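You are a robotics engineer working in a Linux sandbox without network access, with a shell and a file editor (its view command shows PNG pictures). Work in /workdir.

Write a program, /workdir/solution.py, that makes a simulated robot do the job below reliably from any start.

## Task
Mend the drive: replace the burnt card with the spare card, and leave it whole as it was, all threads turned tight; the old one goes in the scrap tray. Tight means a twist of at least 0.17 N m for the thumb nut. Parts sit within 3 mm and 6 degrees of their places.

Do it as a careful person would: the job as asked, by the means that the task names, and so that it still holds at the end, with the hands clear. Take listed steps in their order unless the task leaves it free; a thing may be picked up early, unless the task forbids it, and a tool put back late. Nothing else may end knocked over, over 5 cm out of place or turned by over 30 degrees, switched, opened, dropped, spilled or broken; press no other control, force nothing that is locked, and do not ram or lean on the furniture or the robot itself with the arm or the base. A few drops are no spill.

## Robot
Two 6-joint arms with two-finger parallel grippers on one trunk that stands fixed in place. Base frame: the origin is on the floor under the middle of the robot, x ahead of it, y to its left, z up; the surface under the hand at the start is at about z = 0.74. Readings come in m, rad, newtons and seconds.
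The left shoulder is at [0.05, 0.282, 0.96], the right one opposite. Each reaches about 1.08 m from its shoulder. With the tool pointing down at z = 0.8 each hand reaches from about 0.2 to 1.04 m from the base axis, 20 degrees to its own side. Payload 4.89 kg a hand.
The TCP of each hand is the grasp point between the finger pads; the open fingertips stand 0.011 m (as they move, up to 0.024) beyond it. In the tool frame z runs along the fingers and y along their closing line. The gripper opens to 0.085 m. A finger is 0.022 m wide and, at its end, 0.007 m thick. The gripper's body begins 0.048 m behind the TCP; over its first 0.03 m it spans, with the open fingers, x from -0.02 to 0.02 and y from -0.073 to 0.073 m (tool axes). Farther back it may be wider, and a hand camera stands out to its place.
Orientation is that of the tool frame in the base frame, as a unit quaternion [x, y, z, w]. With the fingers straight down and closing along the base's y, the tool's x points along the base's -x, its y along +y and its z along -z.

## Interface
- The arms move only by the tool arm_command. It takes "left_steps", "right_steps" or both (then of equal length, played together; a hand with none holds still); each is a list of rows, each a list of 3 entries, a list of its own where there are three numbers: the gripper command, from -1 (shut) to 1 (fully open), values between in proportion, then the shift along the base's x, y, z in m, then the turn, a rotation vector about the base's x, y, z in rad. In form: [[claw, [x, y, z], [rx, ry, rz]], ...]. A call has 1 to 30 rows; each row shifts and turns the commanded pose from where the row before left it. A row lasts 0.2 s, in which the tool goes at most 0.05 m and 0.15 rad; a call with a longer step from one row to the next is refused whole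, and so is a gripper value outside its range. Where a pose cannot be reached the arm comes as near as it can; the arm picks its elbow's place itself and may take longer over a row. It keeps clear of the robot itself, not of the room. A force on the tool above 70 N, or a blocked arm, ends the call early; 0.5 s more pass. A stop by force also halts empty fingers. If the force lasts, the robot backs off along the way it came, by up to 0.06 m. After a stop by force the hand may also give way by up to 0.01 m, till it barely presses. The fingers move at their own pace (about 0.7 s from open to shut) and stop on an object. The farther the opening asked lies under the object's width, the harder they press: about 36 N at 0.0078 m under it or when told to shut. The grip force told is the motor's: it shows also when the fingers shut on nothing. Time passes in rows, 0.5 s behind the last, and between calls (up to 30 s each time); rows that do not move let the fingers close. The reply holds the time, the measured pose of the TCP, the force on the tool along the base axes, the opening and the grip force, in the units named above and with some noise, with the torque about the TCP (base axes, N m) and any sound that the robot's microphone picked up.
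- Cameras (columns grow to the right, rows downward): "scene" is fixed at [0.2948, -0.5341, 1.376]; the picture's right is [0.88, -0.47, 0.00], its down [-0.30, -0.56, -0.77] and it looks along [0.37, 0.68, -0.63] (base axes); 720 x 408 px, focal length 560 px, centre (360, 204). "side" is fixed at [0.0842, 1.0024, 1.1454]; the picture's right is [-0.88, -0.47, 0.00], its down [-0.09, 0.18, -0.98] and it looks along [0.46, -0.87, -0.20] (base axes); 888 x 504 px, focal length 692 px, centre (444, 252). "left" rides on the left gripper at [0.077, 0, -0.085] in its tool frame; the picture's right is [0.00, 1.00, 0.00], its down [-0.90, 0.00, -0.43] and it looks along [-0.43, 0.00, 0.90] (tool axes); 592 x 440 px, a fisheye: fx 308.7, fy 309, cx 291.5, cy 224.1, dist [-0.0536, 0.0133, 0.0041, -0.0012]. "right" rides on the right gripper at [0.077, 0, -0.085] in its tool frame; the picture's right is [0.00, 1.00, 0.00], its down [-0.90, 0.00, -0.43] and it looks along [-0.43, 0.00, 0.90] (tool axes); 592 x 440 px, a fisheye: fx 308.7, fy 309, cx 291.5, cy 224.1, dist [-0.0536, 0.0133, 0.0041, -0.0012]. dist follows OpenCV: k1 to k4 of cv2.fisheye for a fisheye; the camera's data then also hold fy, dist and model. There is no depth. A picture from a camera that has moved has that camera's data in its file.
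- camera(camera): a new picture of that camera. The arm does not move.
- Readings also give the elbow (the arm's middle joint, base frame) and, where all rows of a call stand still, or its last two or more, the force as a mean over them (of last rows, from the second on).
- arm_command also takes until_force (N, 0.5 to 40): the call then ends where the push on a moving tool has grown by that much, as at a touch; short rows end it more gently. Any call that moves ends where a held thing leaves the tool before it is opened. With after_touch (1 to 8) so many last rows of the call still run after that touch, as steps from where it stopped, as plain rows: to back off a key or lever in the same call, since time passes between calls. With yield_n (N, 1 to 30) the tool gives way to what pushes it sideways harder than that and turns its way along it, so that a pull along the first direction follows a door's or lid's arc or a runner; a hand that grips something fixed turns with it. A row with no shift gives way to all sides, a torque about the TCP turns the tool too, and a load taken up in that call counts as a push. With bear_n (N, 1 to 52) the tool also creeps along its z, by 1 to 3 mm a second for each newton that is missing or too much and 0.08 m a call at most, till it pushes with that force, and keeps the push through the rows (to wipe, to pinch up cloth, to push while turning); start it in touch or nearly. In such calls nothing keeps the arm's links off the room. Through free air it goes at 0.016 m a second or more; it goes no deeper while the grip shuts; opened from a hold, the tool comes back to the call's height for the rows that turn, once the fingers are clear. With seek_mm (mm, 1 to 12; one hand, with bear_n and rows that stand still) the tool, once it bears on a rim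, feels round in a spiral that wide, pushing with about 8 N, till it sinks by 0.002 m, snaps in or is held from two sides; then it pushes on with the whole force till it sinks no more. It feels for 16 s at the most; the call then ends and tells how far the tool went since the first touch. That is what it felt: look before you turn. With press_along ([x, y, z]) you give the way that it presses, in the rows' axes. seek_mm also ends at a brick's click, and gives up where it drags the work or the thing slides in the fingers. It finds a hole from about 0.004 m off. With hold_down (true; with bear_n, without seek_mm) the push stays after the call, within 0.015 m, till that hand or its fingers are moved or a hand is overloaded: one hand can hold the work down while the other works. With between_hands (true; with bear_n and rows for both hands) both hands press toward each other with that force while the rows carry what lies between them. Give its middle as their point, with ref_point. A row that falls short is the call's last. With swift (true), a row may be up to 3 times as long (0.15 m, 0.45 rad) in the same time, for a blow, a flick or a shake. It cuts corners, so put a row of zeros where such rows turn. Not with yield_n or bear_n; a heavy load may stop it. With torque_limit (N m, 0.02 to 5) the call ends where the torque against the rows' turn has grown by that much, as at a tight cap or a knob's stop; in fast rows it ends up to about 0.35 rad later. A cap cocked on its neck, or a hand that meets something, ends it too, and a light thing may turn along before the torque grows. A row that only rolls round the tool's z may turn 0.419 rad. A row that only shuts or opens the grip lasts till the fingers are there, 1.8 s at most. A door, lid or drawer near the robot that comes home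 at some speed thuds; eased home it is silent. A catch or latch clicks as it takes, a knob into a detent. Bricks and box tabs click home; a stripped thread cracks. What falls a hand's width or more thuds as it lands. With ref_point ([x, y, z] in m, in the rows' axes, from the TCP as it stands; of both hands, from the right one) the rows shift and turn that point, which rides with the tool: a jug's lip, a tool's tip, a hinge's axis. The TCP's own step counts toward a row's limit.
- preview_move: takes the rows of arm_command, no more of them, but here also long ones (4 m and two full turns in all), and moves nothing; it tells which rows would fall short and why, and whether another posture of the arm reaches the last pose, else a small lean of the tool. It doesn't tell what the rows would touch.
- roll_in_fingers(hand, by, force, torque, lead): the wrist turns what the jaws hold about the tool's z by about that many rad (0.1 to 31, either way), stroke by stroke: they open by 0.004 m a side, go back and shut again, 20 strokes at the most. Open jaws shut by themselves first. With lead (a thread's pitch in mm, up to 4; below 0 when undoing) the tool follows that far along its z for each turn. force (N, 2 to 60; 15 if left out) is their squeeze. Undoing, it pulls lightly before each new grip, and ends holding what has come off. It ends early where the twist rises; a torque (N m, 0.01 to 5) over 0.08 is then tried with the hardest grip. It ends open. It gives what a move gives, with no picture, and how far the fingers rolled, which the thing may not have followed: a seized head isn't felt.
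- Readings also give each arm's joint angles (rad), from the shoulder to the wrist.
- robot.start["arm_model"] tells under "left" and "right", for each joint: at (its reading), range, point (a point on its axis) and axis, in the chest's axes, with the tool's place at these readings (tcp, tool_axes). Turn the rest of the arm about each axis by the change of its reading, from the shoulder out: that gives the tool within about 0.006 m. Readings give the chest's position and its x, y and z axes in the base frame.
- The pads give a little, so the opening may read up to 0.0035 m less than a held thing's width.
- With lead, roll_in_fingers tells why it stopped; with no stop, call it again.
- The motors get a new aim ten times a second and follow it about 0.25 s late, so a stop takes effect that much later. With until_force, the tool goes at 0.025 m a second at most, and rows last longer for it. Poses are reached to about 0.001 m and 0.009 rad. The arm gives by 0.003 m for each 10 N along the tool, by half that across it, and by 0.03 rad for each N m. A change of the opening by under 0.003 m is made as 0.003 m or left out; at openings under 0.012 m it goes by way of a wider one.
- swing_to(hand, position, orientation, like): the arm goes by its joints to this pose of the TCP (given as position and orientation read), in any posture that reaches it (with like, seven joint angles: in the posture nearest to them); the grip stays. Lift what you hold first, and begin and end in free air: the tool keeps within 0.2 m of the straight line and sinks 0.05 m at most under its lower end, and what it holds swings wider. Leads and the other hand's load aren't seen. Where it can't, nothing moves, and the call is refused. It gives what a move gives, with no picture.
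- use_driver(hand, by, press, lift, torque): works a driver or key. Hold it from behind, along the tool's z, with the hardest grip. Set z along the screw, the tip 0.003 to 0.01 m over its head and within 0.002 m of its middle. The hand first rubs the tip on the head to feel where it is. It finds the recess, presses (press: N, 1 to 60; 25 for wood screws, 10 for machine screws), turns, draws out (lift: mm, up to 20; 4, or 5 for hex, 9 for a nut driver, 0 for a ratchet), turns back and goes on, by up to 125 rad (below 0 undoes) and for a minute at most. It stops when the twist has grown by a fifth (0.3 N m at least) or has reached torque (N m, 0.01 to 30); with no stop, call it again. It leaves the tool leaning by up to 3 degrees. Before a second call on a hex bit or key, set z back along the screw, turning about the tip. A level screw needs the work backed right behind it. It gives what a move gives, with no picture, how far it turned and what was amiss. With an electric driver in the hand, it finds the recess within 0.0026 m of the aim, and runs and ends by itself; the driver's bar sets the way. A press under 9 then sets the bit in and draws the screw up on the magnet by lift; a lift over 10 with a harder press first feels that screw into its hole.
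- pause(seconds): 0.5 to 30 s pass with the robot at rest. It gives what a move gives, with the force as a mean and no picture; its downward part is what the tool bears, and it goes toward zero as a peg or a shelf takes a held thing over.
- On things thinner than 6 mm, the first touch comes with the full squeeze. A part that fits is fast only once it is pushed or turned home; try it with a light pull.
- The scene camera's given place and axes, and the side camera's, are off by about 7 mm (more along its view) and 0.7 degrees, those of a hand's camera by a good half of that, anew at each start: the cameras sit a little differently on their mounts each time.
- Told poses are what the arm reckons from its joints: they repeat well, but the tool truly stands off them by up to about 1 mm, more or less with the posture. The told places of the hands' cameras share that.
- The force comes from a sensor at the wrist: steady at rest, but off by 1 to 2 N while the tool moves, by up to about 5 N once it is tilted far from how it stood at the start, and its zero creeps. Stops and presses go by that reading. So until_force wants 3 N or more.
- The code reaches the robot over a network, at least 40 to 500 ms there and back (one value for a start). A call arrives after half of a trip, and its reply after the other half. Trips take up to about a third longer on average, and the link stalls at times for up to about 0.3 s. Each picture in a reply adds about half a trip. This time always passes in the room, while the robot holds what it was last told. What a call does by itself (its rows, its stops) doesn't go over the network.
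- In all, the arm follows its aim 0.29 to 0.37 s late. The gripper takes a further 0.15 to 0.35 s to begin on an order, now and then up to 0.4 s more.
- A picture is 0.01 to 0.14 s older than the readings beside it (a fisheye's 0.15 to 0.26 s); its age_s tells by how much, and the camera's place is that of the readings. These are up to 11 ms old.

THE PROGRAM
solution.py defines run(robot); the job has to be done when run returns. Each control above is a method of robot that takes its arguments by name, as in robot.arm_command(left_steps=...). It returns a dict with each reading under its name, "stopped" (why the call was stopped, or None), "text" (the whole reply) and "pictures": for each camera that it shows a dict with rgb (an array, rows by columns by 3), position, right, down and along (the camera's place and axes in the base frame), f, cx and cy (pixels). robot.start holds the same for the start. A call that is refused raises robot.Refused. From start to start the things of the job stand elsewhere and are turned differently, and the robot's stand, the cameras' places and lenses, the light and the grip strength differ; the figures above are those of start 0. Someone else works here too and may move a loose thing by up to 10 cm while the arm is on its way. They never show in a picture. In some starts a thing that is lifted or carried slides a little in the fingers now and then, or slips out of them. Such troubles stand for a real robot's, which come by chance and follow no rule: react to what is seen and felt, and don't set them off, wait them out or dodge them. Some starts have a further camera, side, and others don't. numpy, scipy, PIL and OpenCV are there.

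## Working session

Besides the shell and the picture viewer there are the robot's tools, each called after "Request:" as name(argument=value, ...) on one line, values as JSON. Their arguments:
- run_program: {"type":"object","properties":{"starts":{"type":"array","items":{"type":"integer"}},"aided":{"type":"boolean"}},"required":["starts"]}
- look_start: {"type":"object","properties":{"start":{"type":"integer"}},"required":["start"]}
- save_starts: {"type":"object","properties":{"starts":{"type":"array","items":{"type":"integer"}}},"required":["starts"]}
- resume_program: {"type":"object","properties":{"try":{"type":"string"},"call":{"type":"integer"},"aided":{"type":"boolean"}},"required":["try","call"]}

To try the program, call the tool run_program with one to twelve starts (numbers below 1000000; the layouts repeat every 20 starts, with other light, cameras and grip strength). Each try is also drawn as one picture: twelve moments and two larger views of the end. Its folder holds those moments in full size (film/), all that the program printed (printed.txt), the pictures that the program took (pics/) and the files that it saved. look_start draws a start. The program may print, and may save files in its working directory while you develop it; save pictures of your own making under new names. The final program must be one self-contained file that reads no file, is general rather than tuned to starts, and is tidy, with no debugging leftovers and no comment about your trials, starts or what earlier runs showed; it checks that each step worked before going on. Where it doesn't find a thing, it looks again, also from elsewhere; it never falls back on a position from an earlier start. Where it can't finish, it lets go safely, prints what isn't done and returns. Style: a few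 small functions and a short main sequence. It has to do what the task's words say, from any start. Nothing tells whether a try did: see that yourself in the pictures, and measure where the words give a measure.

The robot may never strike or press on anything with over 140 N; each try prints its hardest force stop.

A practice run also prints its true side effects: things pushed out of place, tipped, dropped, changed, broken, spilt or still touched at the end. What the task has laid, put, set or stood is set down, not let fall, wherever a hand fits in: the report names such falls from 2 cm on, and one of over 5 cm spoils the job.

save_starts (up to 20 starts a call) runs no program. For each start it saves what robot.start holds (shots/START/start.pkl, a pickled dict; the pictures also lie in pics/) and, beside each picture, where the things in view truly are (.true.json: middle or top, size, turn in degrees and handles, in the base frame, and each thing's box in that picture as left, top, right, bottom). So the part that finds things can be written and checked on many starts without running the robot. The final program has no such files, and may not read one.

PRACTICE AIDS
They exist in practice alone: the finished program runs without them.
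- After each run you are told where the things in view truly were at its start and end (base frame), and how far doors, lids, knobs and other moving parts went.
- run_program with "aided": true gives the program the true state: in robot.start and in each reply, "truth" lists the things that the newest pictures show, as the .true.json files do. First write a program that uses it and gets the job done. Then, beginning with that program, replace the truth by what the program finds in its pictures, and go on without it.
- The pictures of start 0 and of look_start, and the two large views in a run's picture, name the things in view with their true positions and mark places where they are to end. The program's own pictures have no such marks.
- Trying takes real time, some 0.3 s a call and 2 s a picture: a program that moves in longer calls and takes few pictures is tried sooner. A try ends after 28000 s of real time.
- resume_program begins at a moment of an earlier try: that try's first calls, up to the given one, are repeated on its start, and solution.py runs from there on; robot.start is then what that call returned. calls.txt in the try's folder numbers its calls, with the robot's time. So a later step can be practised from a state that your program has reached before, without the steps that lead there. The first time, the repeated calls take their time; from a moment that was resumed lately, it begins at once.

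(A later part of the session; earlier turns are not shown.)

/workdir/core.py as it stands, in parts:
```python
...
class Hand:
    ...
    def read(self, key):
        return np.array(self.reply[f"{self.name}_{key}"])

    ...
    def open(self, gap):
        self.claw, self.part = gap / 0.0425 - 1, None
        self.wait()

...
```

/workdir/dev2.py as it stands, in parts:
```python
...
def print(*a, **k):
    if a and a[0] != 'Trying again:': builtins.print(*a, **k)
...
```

```bash
cd /workdir && sed -n 1,330p core.py
```

```text
from contextlib import suppress
from itertools import cycle, product
from operator import itemgetter

import cv2
import numpy as np
from numpy import pi
from numpy.linalg import inv, norm
from scipy.ndimage import gaussian_filter1d
from scipy.optimize import least_squares
from scipy.spatial.transform import Rotation


class Failed(Exception):
    """A step cannot be finished."""


class Again(Failed):
    """A step has to be begun again, as when its part was moved or has slipped out of the fingers."""


# ---------------------------------------------------------------- frames

def pose_of(position, rotation):
    pose = np.eye(4)
    pose[:3, :3], pose[:3, 3] = rotation, position
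    return pose


def frame(x=0.0, y=0.0, z=0.0, yaw=0.0, roll=0.0, pitch=0.0):
    return pose_of([x, y, z], Rotation.from_euler("ZXY", [yaw, roll, pitch]).as_matrix())


def apply(pose, points):
    return points @ pose[:3, :3].T + pose[:3, 3]


def yaw_of(pose):
    return np.arctan2(pose[1, 0], pose[0, 0])


def difference(start, end):
    return end[:3, 3] - start[:3, 3], Rotation.from_matrix(end[:3, :3] @ start[:3, :3].T).as_rotvec()


def apart(a, b):
    return norm(a[:2, 3] - b[:2, 3])


def stepped(pose, shift, turn):
    return pose_of(pose[:3, 3] + shift, Rotation.from_rotvec(turn).as_matrix() @ pose[:3, :3])


def up(pose, height):
    return frame(z=height) @ pose


def at_height(pose, z):
    return up(pose, z - pose[2, 3])


# ---------------------------------------------------------------- shapes

STEP, RISE, FALL, RED, LINE = range(5)


def stroke(a, b, z, kind=STEP):
    """Edge points as rows of place, direction and kind."""
    run = np.subtract(b, a)
    count = max(3, int(norm(run) / 0.003))
    return np.array([[*(a + (k + 0.5) / count * run), z, *run / norm(run), 0, kind] for k in range(count)])


def outline(x0, x1, y0, y1, z, kind=STEP, corner=0.002):
    sides = [((x0 + corner, y0), (x1 - corner, y0)), ((x1, y0 + corner), (x1, y1 - corner)),
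             ((x1 - corner, y1), (x0 + corner, y1)), ((x0, y1 - corner), (x0, y0 + corner))]
    return np.vstack([stroke(a, b, z, kind) for a, b in sides])


def circle(radius, z, kind=STEP, count=32, y=0.0):
    return np.array([[radius * np.cos(a), y + radius * np.sin(a), z, -np.sin(a), np.cos(a), 0, kind]
                     for a in np.linspace(0, 2 * pi, count, endpoint=False)])


def arch(x, radius, count):
    """The top of a circle round the axis of a nut that stands on its rim."""
    return np.array([[x, radius * np.sin(a), 0.0118 + radius * np.cos(a), 0, np.cos(a), -np.sin(a), STEP]
                     for a in np.linspace(-1.1, 1.1, count)])


def grille(z):
    return [circle(radius, z, LINE) for radius in (0.01733, 0.01333, 0.00933)]


class Part:
    """A thing at rest: its edges from above, the range of yaw to look for it in, the share of its edges that has to
    be seen, and its grips, each a pose of the hand and a width."""

    def __init__(self, name, edges, turn, proof, *grips):
        self.name, self.edges, self.turn, self.proof, self.grips = name, np.vstack(edges), turn, proof, grips


def lying_card(name, kind):
    """A card on its heat sink, gripped by its edges, and one on its back, gripped by the heat sink."""
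    def board(z, side):
        tabs = [outline(-0.0258, -0.0183, *sorted([side * a, side * b]), z, corner=0.0005)
                for a, b in ((-0.0163, -0.0063), (-0.0038, 0.0163))]
        return [outline(-0.0183, 0.0257, -0.02, 0.02, z, kind), *tabs]

    fins = [stroke((0.0022, 0.0035 * k), (0.0222, 0.0035 * k), 0.0116, LINE)[::2] for k in range(-3, 4)]
    grip, crosswise = frame(0.0122, 0, 0.0275), frame(0.0122, 0, 0.0275, pi / 2)
    return [Part(name, board(0.0116, 1), 2 * pi, 0.68, (grip, 0.04), (frame(x=-0.0122) @ crosswise, 0.0515)),
            Part(name, board(0.0016, -1) + fins, 2 * pi, 0.68, (grip, 0.022), (crosswise, 0.02))]


TABLE = 0.74
FINGERTIP = 0.024
CLEAR = 0.15
REACH = (0.3, 0.78)
STUDS = (-0.11, 0.11)
SLOTS = (-0.069, -0.023, 0.023, 0.069)
FAN_TOP, NUT_SEAT, COVER_SEAT, CARD_SEAT, CARD_HEIGHT, HOLDER_SEAT = 0.0934, 0.0735, 0.066, 0.0147, 0.0515, 0.004
PITCH, THREAD = 0.0008, 0.0048
SWING = 2.15
TIGHT = (0.36, 0.3, 0.24)
LEAN = 1.12
ATTEMPTS = 12

BORE = circle(0.0025, 0.013, count=12)
BLOCK = outline(-0.022, 0.022, -0.03, 0.03, 0.018)
FINS = [stroke((-0.0105, 0.0035 * k), (-0.006, 0.0035 * k), 0.0492, LINE) for k in range(-3, 4)]
FINS += [stroke((-0.004, -0.011), (-0.004, 0.011), 0.0492, LINE)]
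CARD_GRIP = frame(x=-0.005, z=0.0455, yaw=pi / 2), 0.0116
NUT_HOLD, NUT_WIDTH, NUT_SIDES = 0.0262, 0.0235, (0, 1.5, 0.8, -0.8, 0.4, -0.4)

DRIVE = Part("drive", [outline(-0.0522, 0.0383, -0.1322, 0.1322, 0.0047, RISE, 0.008),
                       outline(-0.0429, 0.0331, -0.0981, 0.0981, 0.0105, FALL, 0.005),
                       *grille(FAN_TOP), *[circle(0.0118, 0.086, y=y) for y in STUDS]], 1.0, 0.5)
TRAY = Part("scrap tray", [outline(-0.055, 0.055, -0.045, 0.045, 0.028, corner=0.01)], pi, 0.57)
HOLDER = Part("card holder", [BLOCK], pi, 0.8)
NUT = Part("thumb nut", [circle(0.0118, 0.013), BORE], 0, 0.53,
           *[(frame(z=NUT_HOLD, yaw=yaw), NUT_WIDTH) for yaw in NUT_SIDES])
NUT_UPTURNED = Part("thumb nut", [circle(0.0118, 0.009), BORE], 0, 0.6,
                    *[(frame(z=0.0245, yaw=yaw), NUT_WIDTH) for yaw in NUT_SIDES])
NUT_ON_RIM = Part("thumb nut", [arch(0.0045, 0.0118, 8), arch(-0.0045, 0.0118, 8), arch(-0.0085, 0.0065, 5),
                                *2 * [stroke((-0.0035, y), (0.0035, y), 0.0118) for y in (-0.012, 0.012)]],
                  2 * pi, 0.68, *[(frame(-0.002, y, 0.031, pi / 2), 0.013) for y in (0.007, -0.007)],
                  *[(frame(x, 0, 0.03), NUT_WIDTH) for x in (0.007, -0.007)])
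COVER = Part("fan cover", [*grille(0.0274), outline(-0.02, 0.02, -0.02, 0.02, 0.0267, corner=0.004),
                           *[outline(-0.014, 0.014, y - 0.003, y + 0.003, 0.002, corner=0.001) for y in SLOTS[::3]]],
             pi, 0.5, (frame(z=0.032), 0.04))
CARD = Part("card", FINS, 2 * pi, 0.65, CARD_GRIP)
CARD_IN_HOLDER = Part("spare card", [BLOCK, *FINS, *FINS], 2 * pi, 0.68, CARD_GRIP)
NUTS = [NUT, NUT_UPTURNED, NUT_ON_RIM]
BURNT_LYING, SPARE_LYING = lying_card("burnt card", STEP), lying_card("spare card", RED)


# ---------------------------------------------------------------- seeing

def sample(image, pixels):
    return cv2.remap(image, pixels.astype(np.float32), None, cv2.INTER_CUBIC)


def grid_on(pose, half, cell):
    return apply(pose, cell * np.moveaxis(np.mgrid[-half:half + 1, -half:half + 1, :1][..., 0], 0, -1))


class View:
    """A picture of a hand's fisheye camera, with the camera's pose."""

    def __init__(self, picture, camera):
        self.lens, self.camera, self.rgb = picture, camera, picture["rgb"].astype(np.float32)

    def project(self, points, camera=None):
        camera = self.camera if camera is None else camera
        x, y, z = np.moveaxis((points - camera[:3, 3]) @ camera[:3, :3], -1, 0)
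        radius = np.hypot(x, y) + 1e-12
        angle = np.arctan2(radius, z)
        scale = angle * np.polyval([*self.lens["dist"][::-1], 1], angle ** 2) / radius
        return np.stack([self.lens["cx"] + self.lens["f"] * scale * x,
                         self.lens["cy"] + self.lens["fy"] * scale * y], -1)

    def colours(self, points):
        return np.log(sample(self.rgb, self.project(points)).clip(0) + 25)

    def agreement(self, part, near, span, cell):
        """Yaws, and for each a map round near of how well the part's edges agree with the picture's."""
        edges = part.edges if cell <= 0.001 else part.edges[part.edges[:, 6] != LINE]
        margin = int(norm(edges[:, :2], axis=1).max() / cell) + 2
        yaws = np.linspace(-part.turn / 2, part.turn / 2, 1 + int(0.6 * margin * part.turn))
        scores = 0
        for z in np.unique(edges[:, 2].round(3)):
            grid = grid_on(near @ frame(z=z), int(span / cell) + margin, cell)
            plan = cv2.GaussianBlur(self.colours(grid), (0, 0), 0.8)
            slope = np.gradient(plan, axis=0) + 1j * np.gradient(plan, axis=1)
            grain = (slope ** 2).sum(2) / ((abs(slope) ** 2).sum(2) + 0.04 ** 2)
            x, y, _, dx, dy = edges[edges[:, 2].round(3) == z, :5].T
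            kernels = np.zeros((len(yaws), 2 * margin + 1, 2 * margin + 1), np.complex64)
            for kernel, turn in zip(kernels, np.exp(1j * yaws)):
                spot = np.round(turn * (x + 1j * y) / cell) + margin * (1 + 1j)
                np.add.at(kernel, (spot.real.astype(int), spot.imag.astype(int)), -(turn * (dx + 1j * dy)) ** 2)
            scores += np.array([cv2.filter2D(grain.real, -1, kernel.real) + cv2.filter2D(grain.imag, -1, kernel.imag)
                                for kernel in kernels])
        return yaws, scores[:, margin:-margin, margin:-margin] / len(edges)

    def brass(self, near, span, cell):
        """Like agreement, for a patch of brass that is short in every direction."""
        red, green, blue = np.moveaxis(self.colours(grid_on(near @ frame(z=0.012), int(span / cell), cell)), 2, 0)
        yellow = cv2.GaussianBlur(np.minimum(red, green + 0.15) - blue, (0, 0), 1)
        lines = np.ones((1, 25)), np.ones((25, 1)), np.eye(19), np.eye(19)[::-1]
        short = np.min([cv2.morphologyEx(yellow, cv2.MORPH_TOPHAT, np.uint8(line)) for line in lines], axis=0)
        return [0], 0.3 + cv2.GaussianBlur(short, (0, 0), 3.5)[None]

    def search(self, part, near, span, cell, skip=()):
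        """The score and pose, in the plane of near and away from those to skip, at which the part is seen best."""
        by_colour = part is NUT_ON_RIM and cell > 0.001
        yaws, scores = self.brass(near, span, cell) if by_colour else self.agreement(part, near, span, cell)
        places = grid_on(near, int(span / cell), cell)
        for pose in skip:
            scores[:, norm(places - pose[:3, 3], axis=2) < 0.02] = 0
        k, i, j = np.unravel_index(scores.argmax(), scores.shape)
        return scores.max(), pose_of(places[i, j], near[:3, :3]) @ frame(yaw=yaws[k])

    def trace(self, edges, pose, reach, camera):
        """For each edge point: whether an edge is seen within reach pixels, its pixel, and the way across it."""
        points = apply(pose, edges[:, :3])
        pixels = self.project(points, camera)
        along = self.project(points + 1e-4 * edges[:, 3:6] @ pose[:3, :3].T, camera) - pixels
        along /= norm(along, axis=1, keepdims=True) + 1e-12
        across = np.c_[along[:, 1], -along[:, 0]]
        offsets = np.arange(-reach - 2, reach + 2.01, 0.25)
        profile = sum(sample(self.rgb, (pixels + k * along)[:, None] + offsets[:, None] * across[:, None])
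                      for k in (-1, 0, 1)) / 3
        slope = 4 * gaussian_filter1d(profile, 2.5, axis=1, order=1)
        red, green = slope[..., 0], slope[..., 1]
        ridge = -16 * gaussian_filter1d(profile.mean(2), 3.5, axis=1, order=2)
        response = np.choose(edges[:, 6:].astype(int), [norm(slope, axis=2), red, -red, red - green, ridge])
        peak = (response >= np.roll(response, 1, 1)) & (response > np.roll(response, -1, 1)) & (abs(offsets) <= reach)
        score = peak * np.clip(response, 0, 25) * np.exp(-0.85 * (offsets / reach) ** 2)
        rows, best = np.arange(len(edges)), score.argmax(1).clip(1, len(offsets) - 2)
        before, top, after = (response[rows, best + k] for k in (-1, 0, 1))
        offset = offsets[best] + 0.25 * np.clip((before - after) / (2 * (before - 2 * top + after) - 1e-9), -1, 1)
        seen = (score[rows, best] > 0) & (top > 2.5)
        return seen, (pixels + offset[:, None] * across)[seen], across[seen]


def fit(views, part, rough, spread, reaches):
    """Fit the part's pose and a correction of the camera's mount; spread tells how far each may be off."""
    def placed(q):
        return rough @ frame(*q[:6]), [view.camera @ frame(*q[6:]) for view in views]

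    def misfit(change):
        pose, cameras = placed(change * spread)
        points = apply(pose, part.edges[:, :3])
        errors = [((view.project(points[seen], camera) - pixels) * across).sum(1)
                  for view, camera, (seen, pixels, across) in zip(views, cameras, traces)]
        return np.concatenate([*errors, 0.3 * change])

    change = np.zeros(12)
    for reach in reaches:
        pose, cameras = placed(change * spread)
        traces = [view.trace(part.edges, pose, reach, camera) for view, camera in zip(views, cameras)]
        result = least_squares(misfit, change, loss="cauchy", f_scale=max(0.3, reach / 5), max_nfev=15)
        change = result.x
    share = (abs(result.fun[:-12]) < 0.6).sum() / (len(part.edges) * len(views))
    return share, placed(change * spread)[0], frame(*(change * spread)[6:])


# ---------------------------------------------------------------- moving

class Hand:
    """One arm. Its poses are level when the fingers point down; the camera is then on the -x side."""

    def __init__(self, robot, name):
        self.robot, self.name, self.reply = robot, name, robot.start
        picture = robot.start["pictures"][name]
        axes = np.transpose([picture["right"], picture["down"], picture["along"]])
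        self.mount = inv(self.pose) @ pose_of(picture["position"], axes)
        self.aim, self.drive = self.pose, frame(0.6, 0, TABLE)
        self.shoulder = frame(0.05, 0.282 if name == "left" else -0.282)
        self.claw, self.part, self.width, self.held = 1.0, None, None, None
        self.parked, self.mishaps, self.misses = [], [], 0

    def read(self, key):
        return np.array(self.reply[f"{self.name}_{key}"])

    @property
    def pose(self):
        return pose_of(self.read("position"), Rotation.from_quat(self.read("orientation")).as_matrix() * [-1, 1, -1])

    @property
    def table(self):
        return self.drive[2, 3]

    def play(self, steps, **options):
        """Run steps of shift and turn; tells whether they were stopped early."""
        for first in range(0, len(steps), 30):
            rows = [[self.claw, shift.tolist(), turn.tolist()] for shift, turn in steps[first:first + 30]]
            self.reply = self.robot.arm_command(**{f"{self.name}_steps": rows}, **options)
            for _, shift, turn in rows:
                self.aim = stepped(self.aim, shift, turn)
            shift, turn = difference(self.pose, self.aim)
            if self.reply["stopped"]:
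                shift, turn = shift * (abs(shift) < 0.001), turn * (abs(turn) < 0.01)
            self.aim = stepped(self.pose, shift.clip(-0.0006, 0.0006), turn.clip(-0.005, 0.005))
            lost = "left the tool" in str(self.reply["stopped"])
            if self.part and (lost or self.read("finger_gap") < self.width - 0.005):
                name, self.part = self.part.name, None
                raise Again(f"the {name} slipped out of the fingers")
            if self.reply["stopped"]:
                return True
        return False

    def wait(self, rows=1, **options):
        return self.play([(np.zeros(3), np.zeros(3))] * rows, **options)

    def move(self, *targets, step=0.012, **options):
        steps = []
        for start, end in zip((self.aim,) + targets, targets):
            shift, turn = difference(start, end)
            count = max(1, int(np.ceil(max(norm(shift) / step, norm(turn) / 0.14))))
            steps += [(shift / count, turn / count)] * count
        stopped = self.play(steps, **options)
        if not options and (stopped or norm(difference(self.pose, targets[-1])[0]) > 0.02):
            raise Failed(f"the {self.name} arm does not get to its place")
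        return stopped

    def travel(self, target):
        """Go over everything on the table, never turning the wrist through its back; with a part, low and slowly."""
        height, step = (0.1 - self.held[2, 3], 0.012) if self.part else (CLEAR, 0.04)
```

```bash
cd /workdir && sed -n 330,773p core.py
```

```text
        height, step = (0.1 - self.held[2, 3], 0.012) if self.part else (CLEAR, 0.04)
        if apart(self.aim, target) > 0.005 or abs(yaw_of(target) - yaw_of(self.aim)) > 0.1:
            start, end = (at_height(pose, max(pose[2, 3], self.table + height)) for pose in (self.aim, target))
            middle = stepped(start, difference(start, end)[0] / 2, [0, 0, (yaw_of(end) - yaw_of(start)) / 2])
            self.move(start, middle, end, step=step)
        if target[2, 3] < min(self.aim[2, 3] - 0.002, self.table + CLEAR):
            self.approach(target)
        else:
            self.move(target, step=step)

    def approach(self, target):
        if self.move(target, step=0.005, until_force=6) and norm(difference(self.pose, target)[0]) > 0.003:
            raise Again(f"something is in the way of the {self.name} hand")

    def feel(self, distance, force=3, step=0.0015):
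        """Go straight up (or down, if negative) till the force is met; tells whether it was."""
        return self.move(up(self.aim, distance), step=step, until_force=force)

    def twist(self, angle, step=0.4, **options):
        """Turn about the fingers' axis; a held nut is followed along its thread."""
        count = int(np.ceil(abs(angle) / step))
        turn = self.aim[:3, 2] * angle / count
        return self.play([(turn * PITCH / (2 * pi) * bool(self.part), turn)] * count, **options)

    def open(self, gap):
        self.claw, self.part = gap / 0.0425 - 1, None
        self.wait()

    def grip(self, part, width):
        self.open(0)
        if abs(self.read("finger_gap") - width) > 0.003:
            self.open(width + 0.016)
            raise Again(f"the fingers did not close on the {part.name}")
        self.part, self.width, self.misses = part, width, 0

    def look(self, pose):
        """Take a picture from the pose, or from as near to it as the arm reaches."""
        reach = apart(pose, self.shoulder)
        excess = 1 - np.clip(reach, *REACH) / reach
        self.travel(frame(*excess * (self.shoulder - pose)[:2, 3]) @ pose)
        self.wait()
        return View(self.robot.camera(camera=self.name)["pictures"][self.name], self.pose @ self.mount)

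    def retire(self):
        self.travel(frame(0.5, 1.63 * self.shoulder[1, 3], self.table + 0.32))


# ---------------------------------------------------------------- finding

def calibrate(hand):
    """Find the drive, and use it to true the camera's mount and the table's height."""
    for x in (0.62, 0.52, 0.7):
        score, rough = hand.look(frame(x, 0, TABLE + 0.29)).search(DRIVE, frame(x - 0.03, 0, TABLE), 0.18, 0.002)
        if score < 0.4:
            continue
        sights = (0, 0.19, 0), (0.03, 0.16, 1.57), (0.11, 0.13, 0), (-0.03, 0.16, -1.57), (-0.11, 0.13, 0)
        views = [hand.look(rough @ frame(0, y, z, yaw)) for y, z, yaw in sights]
        spread = np.array([0.02, 0.02, 0, 0.1, 0, 0] + [0.005] * 3 + [0.01] * 3)
        fits = [fit(views, DRIVE, rough @ frame(*offset), spread, (16, 12, 9, 6, 4, 2.5, 1.5))
                for offset in ((0, 0), (0.005, 0), (-0.005, 0), (0, 0.005), (0, -0.005))]
        share, drive, correction = max(fits, key=itemgetter(0))
        if share > DRIVE.proof:
            break
    else:
        raise Failed("the drive is not found")
    fan = drive @ frame(z=FAN_TOP + FINGERTIP)
    hand.open(0)
    hand.travel(up(fan, 0.012))
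    if not hand.feel(-0.03):
        raise Failed("the fan is not felt where it was seen")
    error = hand.pose[2, 3] - fan[2, 3]
    hand.drive, hand.mount = up(drive, error), up(hand.mount @ correction, error)


def identify(views, parts, near, planes):
    """The part and pose that explain the views best, begun in those planes and level if in doubt, or None."""
    fits = []
    for part in parts:
        guesses = [near] + [view.search(part, plane, 0.02, 0.001)[1] for view, plane in zip(cycle(views), planes)]
        for guess, yaw, lean in product(guesses, (0, pi) if part.turn > pi else (0,), (0, 0.1)):
            spread = np.array([0.005, 0.005, 0.005, 0.1, lean, lean] + [0] * 6)
            share, pose, _ = fit(views, part, guess @ frame(yaw=yaw), spread, (5, 4, 2.5, 1.5))
            rise = abs(pose - near)[2, 3]
            if share > part.proof and apart(pose, near) < 0.03:
                merit = share - 0.1 * (pose[2, 2] < 0.99999) - 20 * min(rise, 0.005)
                fits.append((merit, part, at_height(pose, near[2, 3]) if rise < 0.002 else pose))
    return max(fits, key=itemgetter(0))[1:] if fits else None


def inspect(hand, parts, near):
    """Look closely from three sides at what lies near a place, there or else raised or aslant."""
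    x, y = min(near[0, 3], hand.drive[0, 3] + 0.1), near[1, 3]
    views = [hand.look(frame(x, y, hand.table + CLEAR, yaw)) for yaw in (-1.1, 1.1, 0)]
    slopes = [near @ frame(0, 0, 0.005, yaw, 0.4) @ frame(yaw=-yaw) for yaw in np.arange(6) * pi / 3]
    raised = [up(near, 0.01), up(near, 0.02)]
    return identify(views, parts, near, [near] * 3) or identify(views, parts, near, slopes + raised)


def locate(hand, parts, near):
    """Look for a part and its pose, first round near and then from elsewhere; parked nuts are passed over."""
    lookouts = [hand.drive @ frame(x, y, 0.24) for x in (0.08, -0.06, -0.18) for y in (0, -0.2, 0.2)]
    lookouts.sort(key=lambda pose: apart(pose, frame(x=0.04) @ near))
    tried = list(hand.parked)
    for lookout, enough in [*product(lookouts, [0.6]), (lookouts[0], 0.45)]:
        view, middle = hand.look(lookout), lookout @ frame(x=-0.05, z=-0.24)
        for _ in range(3):
            score, rough = max((view.search(part, middle, 0.2, 0.0015, tried) for part in parts), key=itemgetter(0))
            if score < enough:
                break
            found = inspect(hand, parts, rough)
            if found:
                return found
            tried.append(rough)
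    raise Failed(f"the {parts[0].name} is not found")


def find_holder(hand):
    pose = locate(hand, [HOLDER], hand.drive @ frame(-0.1, -0.2))[1]
    return frame(*pose[:2, 3], hand.table + HOLDER_SEAT, np.arctan(np.tan(yaw_of(pose))))


def free_spot(hand, x, y, half_x, half_y, least_x=0.3):
    """The patch of bare table that is nearest to a wished place in front of the drive."""
    wish, cell = hand.drive @ frame(x, y), 0.004
    grid = grid_on(wish, 70, cell)
    colours = cv2.GaussianBlur(hand.look(up(wish, 0.25)).colours(grid), (0, 0), 0.6)
    red, green, blue = np.moveaxis(colours - np.median(colours[30:70, 30:110], axis=(0, 1)), 2, 0)
    bare = (np.hypot(red - green, blue - green) < 0.13) & (green > -0.8)
    free = cv2.blur(bare.astype(float), (round(2 * half_y / cell), round(2 * half_x / cell))) > 0.995
    free &= grid[..., 0] > least_x
    if not free.any():
        raise Failed("there is no free place on the table")
    return pose_of(min(grid[free], key=lambda place: norm(place - wish[:3, 3])), wish[:3, :3])


def open_space(hand):
    """A place with room for the cover, or for leaning the hand beside a part."""
    return free_spot(hand, -0.2, -0.1, 0.05, 0.15, 0.38)


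def redness(hand):
    """How red the card in each slot is."""
    view = hand.look(hand.drive @ frame(-0.02, 0, 0.17))
    faces = [view.colours(grid_on(hand.drive @ frame(0, y, 0.046, pitch=pi / 2), 18, 0.001)) for y in SLOTS]
    return np.array([np.percentile(face[..., 0] - face[..., 1], 85) for face in faces])


def find_tray(hand):
    return frame(*locate(hand, [TRAY], hand.drive @ frame(y=0.2))[1][:2, 3], hand.table)


def check_tray(hand, near):
    """Where the tray now stands, and whether something dark covers part of its floor."""
    view = hand.look(up(near, CLEAR))
    score, tray = view.search(TRAY, near, 0.12, 0.0015)
    if score < 0.55:
        tray = find_tray(hand)
        view = hand.look(up(tray, CLEAR))
    red, _, blue = np.moveaxis(view.colours(grid_on(up(tray, 0.012), 20, 0.002)), 2, 0)
    return frame(*tray[:3, 3]), ((red - blue < 0.4) & (red < np.log(190))).mean() > 0.12


# ---------------------------------------------------------------- handling

def fetch(hand, seated, seat, loose, near):
    """Take a part afresh from where it was last: seated on its seat, or in one of its loose shapes on the table."""
    near = hand.mishaps[-1] if hand.mishaps else near
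    if hand.part:
        near = open_space(hand)
        lay_down(hand, near)
    hand.open(0.07)
    part, pose = apart(near, seat) < 0.05 and inspect(hand, seated, seat) or locate(hand, loose, near)
    if part in NUTS[1:]:
        turn_nut_over(hand, part, pose)
    elif part in SPARE_LYING:
        stand_card_up(hand, part, pose)
    else:
        return take(hand, part, pose)
    raise Again(f"the {part.name} had to be set upright")


def take(hand, part, pose):
    """Grip a part, after each miss in another way."""
    hold, width = part.grips[hand.misses % len(part.grips)]
    hand.misses += 1
    grip = pose @ hold
    if abs(yaw_of(grip) - 0.3) > pi / 2:
        grip = grip @ frame(yaw=pi)
    close_on(hand, part, width, grip, pose if part.turn > pi else grip @ frame(z=-hold[2, 3]))


def close_on(hand, part, width, grip, pose):
    hand.open(width + 0.016)
    hand.travel(grip @ frame(z=0.035))
    hand.approach(grip)
    hand.grip(part, width)
    x, _, z = (inv(hand.pose) @ grip)[:3, 3]
    hand.held = frame(x, 0, z) @ inv(grip) @ pose


def set_down(hand, pose):
    """Lower the held part till it bears at the pose, let it go and draw back."""
    hand.travel(up(pose @ inv(hand.held), 0.03))
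    if not hand.feel(-0.04, step=0.003) or (hand.pose @ hand.held)[2, 3] > pose[2, 3] + 0.012:
        raise Again(f"the {hand.part.name} does not come to rest at its place")
    let_go(hand)


def lay_down(hand, spot):
    """Set the held part down with the hand square to the spot; an upright card is leant over, so that it lies."""
    if hand.part.grips[0] is CARD_GRIP:
        set_down(hand, spot @ frame(0, -0.02, 0.001, roll=-0.5) @ frame(yaw=-pi / 2))
    else:
        set_down(hand, spot @ frame(yaw=yaw_of(hand.held)))


def let_go(hand):
    hand.open(hand.width + 0.014)
    hand.move(hand.aim @ frame(z=0.04), step=0.008)


def insert(hand, seat, lead_in, force, depth=None):
    """Guide the held part onto its seat, whose guide begins lead_in above it. It is on once it is within depth
    of the seat or, if it is a plug, once it stands a light pull."""
    hand.travel(up(seat @ inv(hand.held), lead_in + 0.014))
    hand.move(up(seat @ inv(hand.held), lead_in + 0.008))
    for seeking in (False, True):
        if seeking:
            hand.wait(3, bear_n=max(force, 8), seek_mm=4, press_along=[0, 0, -1])
        hand.feel(-lead_in - 0.02, force)
        if (hand.pose @ hand.held)[2, 3] < seat[2, 3] + depth if depth else hand.feel(0.004, 3, 0.0005):
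            return
    raise Again(f"the {hand.part.name} does not go onto its seat")


def tip_up(hand, part, width, edge, reach):
    """Grip a lying part aslant, lift it and turn it a quarter over its edge, from which it extends along x."""
    grip = edge @ frame(reach, 0, 0.0125 - edge[2, 3] + hand.table, pitch=LEAN) @ frame(z=FINGERTIP)
    close_on(hand, part, width, grip, edge @ frame(pitch=pi / 2))
    hand.move(up(hand.aim, 0.03), up(edge @ inv(hand.held), 0.03))


def lay_out(hand, part, pose):
    """Move a part to where there is room to lean the hand beside it."""
    spot = open_space(hand) @ frame(yaw=-pi / 2)
    take(hand, part, pose)
    if abs(yaw_of(spot @ inv(hand.held))) > SWING:
        spot = spot @ frame(yaw=pi)
    set_down(hand, spot)
    return spot


def turn_nut_over(hand, part, pose):
    spot = lay_out(hand, part, pose)
    for x in (-0.0118, -0.0248) if part is NUT_UPTURNED else (-0.0085,):
        tip_up(hand, NUT, NUT_WIDTH, spot @ frame(x), 0.007)
        set_down(hand, spot @ frame(x))


def stand_card_up(hand, part, pose):
    spot = lay_out(hand, part, pose)
    holder = find_holder(hand)
    tip_up(hand, part, part.grips[0][1], spot @ frame(-0.0258, 0, 0.0108 if part is SPARE_LYING[0] else 0.0008), 0.032)
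    insert(hand, holder, 0.018, 5, 0.01)
    let_go(hand)


def unscrew(hand):
    """Turn the held nut till a light pull lifts it."""
    start = hand.aim @ frame(yaw=-SWING - yaw_of(hand.aim))
    turned = 0
    while hand.feel(0.005, 6):
        if turned > 70:
            raise Failed("a thumb nut does not come off")
        stroke = SWING - yaw_of(hand.aim)
        hand.twist(stroke)
        turned += stroke
        hand.open(NUT_WIDTH + 0.012)
        hand.twist(-2 * SWING)
        hand.move(up(start, turned * PITCH / (2 * pi)))
        hand.grip(NUT, NUT_WIDTH)


def tighten(hand):
    """Turn the held nut slowly till it stands a tight twist; a weaker grip makes do with a smaller margin."""
    for torque in TIGHT:
        if hand.twist(-0.89, 0.03, torque_limit=torque):
            return True
        hand.wait(12)
    return False


def screw(hand, seat):
    turned = 0
    while turned < 70:
        start = yaw_of(hand.pose)
        snug = hand.twist(-SWING - start, torque_limit=0.1)
        turned += start - yaw_of(hand.pose)
        hand.open(NUT_WIDTH + 0.012)
        hand.twist(SWING - yaw_of(hand.pose))
        hand.move(seat @ frame(z=NUT_HOLD + max(0, THREAD - turned * PITCH / (2 * pi)), yaw=SWING - yaw_of(seat)))
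        hand.grip(NUT, NUT_WIDTH)
        if snug and tighten(hand):
            break
    let_go(hand)
    if not THREAD - 0.001 < turned * PITCH / (2 * pi) < THREAD + 0.002:
        raise Again("a thumb nut does not run down its thread")


# ---------------------------------------------------------------- the steps

def persistent(step):
    """Begin a step again, a few times, when it asks for that; the hand keeps the places where it had to."""
    def repeat(hand, *places):
        hand.mishaps = []
        while True:
            try:
                return step(hand, *places)
            except Again as reason:
                hand.mishaps.append(hand.pose)
                if len(hand.mishaps) == ATTEMPTS:
                    raise
                print(f"Trying again: {reason}.")
    return repeat


@persistent
def take_off_nut(hand, y):
    seat, spot = hand.drive @ frame(0, y, NUT_SEAT), free_spot(hand, -0.1, y, 0.04, 0.04)
    fetch(hand, [NUT, NUT_ON_RIM], seat, NUTS, seat)
    unscrew(hand)
    set_down(hand, spot)
    return spot


@persistent
def take_off_cover(hand):
    seat, spot = up(hand.drive, COVER_SEAT), free_spot(hand, -0.17, 0, 0.04, 0.137)
    fetch(hand, [COVER], seat, [COVER], seat)
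    hand.move(up(hand.aim, 0.03), step=0.006)
    set_down(hand, spot)
    return spot


def find_burnt_slot(hand):
    red = redness(hand)
    if red.min() > 0.6 * np.median(red):
        raise Failed("no burnt card is seen")
    return SLOTS[red.argmin()]


@persistent
def scrap_card(hand, slot, tray):
    seat = hand.drive @ frame(0, slot, CARD_SEAT)
    if not hand.mishaps:
        take(hand, CARD, seat)
    elif not hand.part:
        if check_tray(hand, tray)[1]:
            return
        fetch(hand, [CARD], seat, BURNT_LYING, seat)
    hand.move(up(hand.aim, 0.015), step=0.003)
    if apart(hand.aim, seat) < 0.01:
        front = frame(x=-0.09) @ at_height(hand.aim, hand.table + 0.11)
        hand.move(front, frame(front[0, 3], tray[1, 3], hand.table + CLEAR))
    tray = check_tray(hand, tray)[0]
    lay_down(hand, up(tray, 0.004))
    if not check_tray(hand, tray)[1]:
        raise Again("the burnt card is not in the tray")


@persistent
def plug_spare(hand, slot):
    seat = hand.drive @ frame(0, slot, CARD_SEAT)
    fetch(hand, [CARD], seat, [CARD_IN_HOLDER, *SPARE_LYING], hand.drive @ frame(-0.05, -0.2))
    hand.move(up(hand.aim, 0.025), step=0.005)
    insert(hand, seat, 0.007, 24)
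    let_go(hand)
    top = seat @ frame(z=CARD_HEIGHT + FINGERTIP, yaw=yaw_of(inv(seat) @ hand.aim))
    hand.open(0)
    hand.move(up(top, 0.01))
    if not hand.feel(-0.022, 20, 0.001) or abs(hand.pose[2, 3] - top[2, 3]) > 0.002:
        raise Again("the spare card is not home")


@persistent
def put_on_cover(hand, spot):
    seat = up(hand.drive, COVER_SEAT)
    fetch(hand, [COVER], seat, [COVER], spot)
    insert(hand, seat, 0.0205, 6, 0.01)
    let_go(hand)


@persistent
def put_on_nut(hand, y, spot):
    seat = hand.drive @ frame(0, y, NUT_SEAT)
    fetch(hand, [NUT, NUT_ON_RIM], seat, NUTS, spot)
    if hand.pose[2, 3] > seat[2, 3]:
        unscrew(hand)
        raise Again("a thumb nut has to be set on afresh")
    insert(hand, seat, 0.0175, 6, 0.012)
    screw(hand, seat)


def withdraw(hand):
    """Lay down what is still in the hand, and take the hand away."""
    with suppress(Failed, hand.robot.Refused):
        if hand.part:
            hand.feel(-0.25, step=0.005)
            let_go(hand)
    with suppress(Failed, hand.robot.Refused):
        hand.retire()


def mend(left, right, todo):
    for hand, other in ((left, right), (right, left)):
        other.retire()
        calibrate(hand)
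    for y in STUDS:
        right.parked.append(take_off_nut(right, y))
    cover_spot = take_off_cover(right)
    right.retire()
    todo.pop(0)
    slot = find_burnt_slot(left)
    scrap_card(left, slot, find_tray(left))
    left.retire()
    todo.pop(0)
    plug_spare(right, slot)
    todo.pop(0)
    put_on_cover(right, cover_spot)
    todo.pop(0)
    for y in STUDS:
        put_on_nut(right, y, right.parked.pop(0))
    todo.pop(0)


def run(robot):
    hands = Hand(robot, "left"), Hand(robot, "right")
    todo = ["open the drive", "scrap the burnt card", "plug in the spare", "put the cover on", "tighten the nuts"]
    try:
        mend(*hands, todo)
    except (Failed, robot.Refused) as reason:
        print(f"Stopped: {reason}. Not done: {', '.join(todo)}.")
    for hand in hands:
        withdraw(hand)
```

```bash
cd /workdir && cp core.py core_v5.py && cp core.py solution.py && python -c "import ast;ast.parse(open('solution.py').read());print('ok')"
```

```text
ok
```

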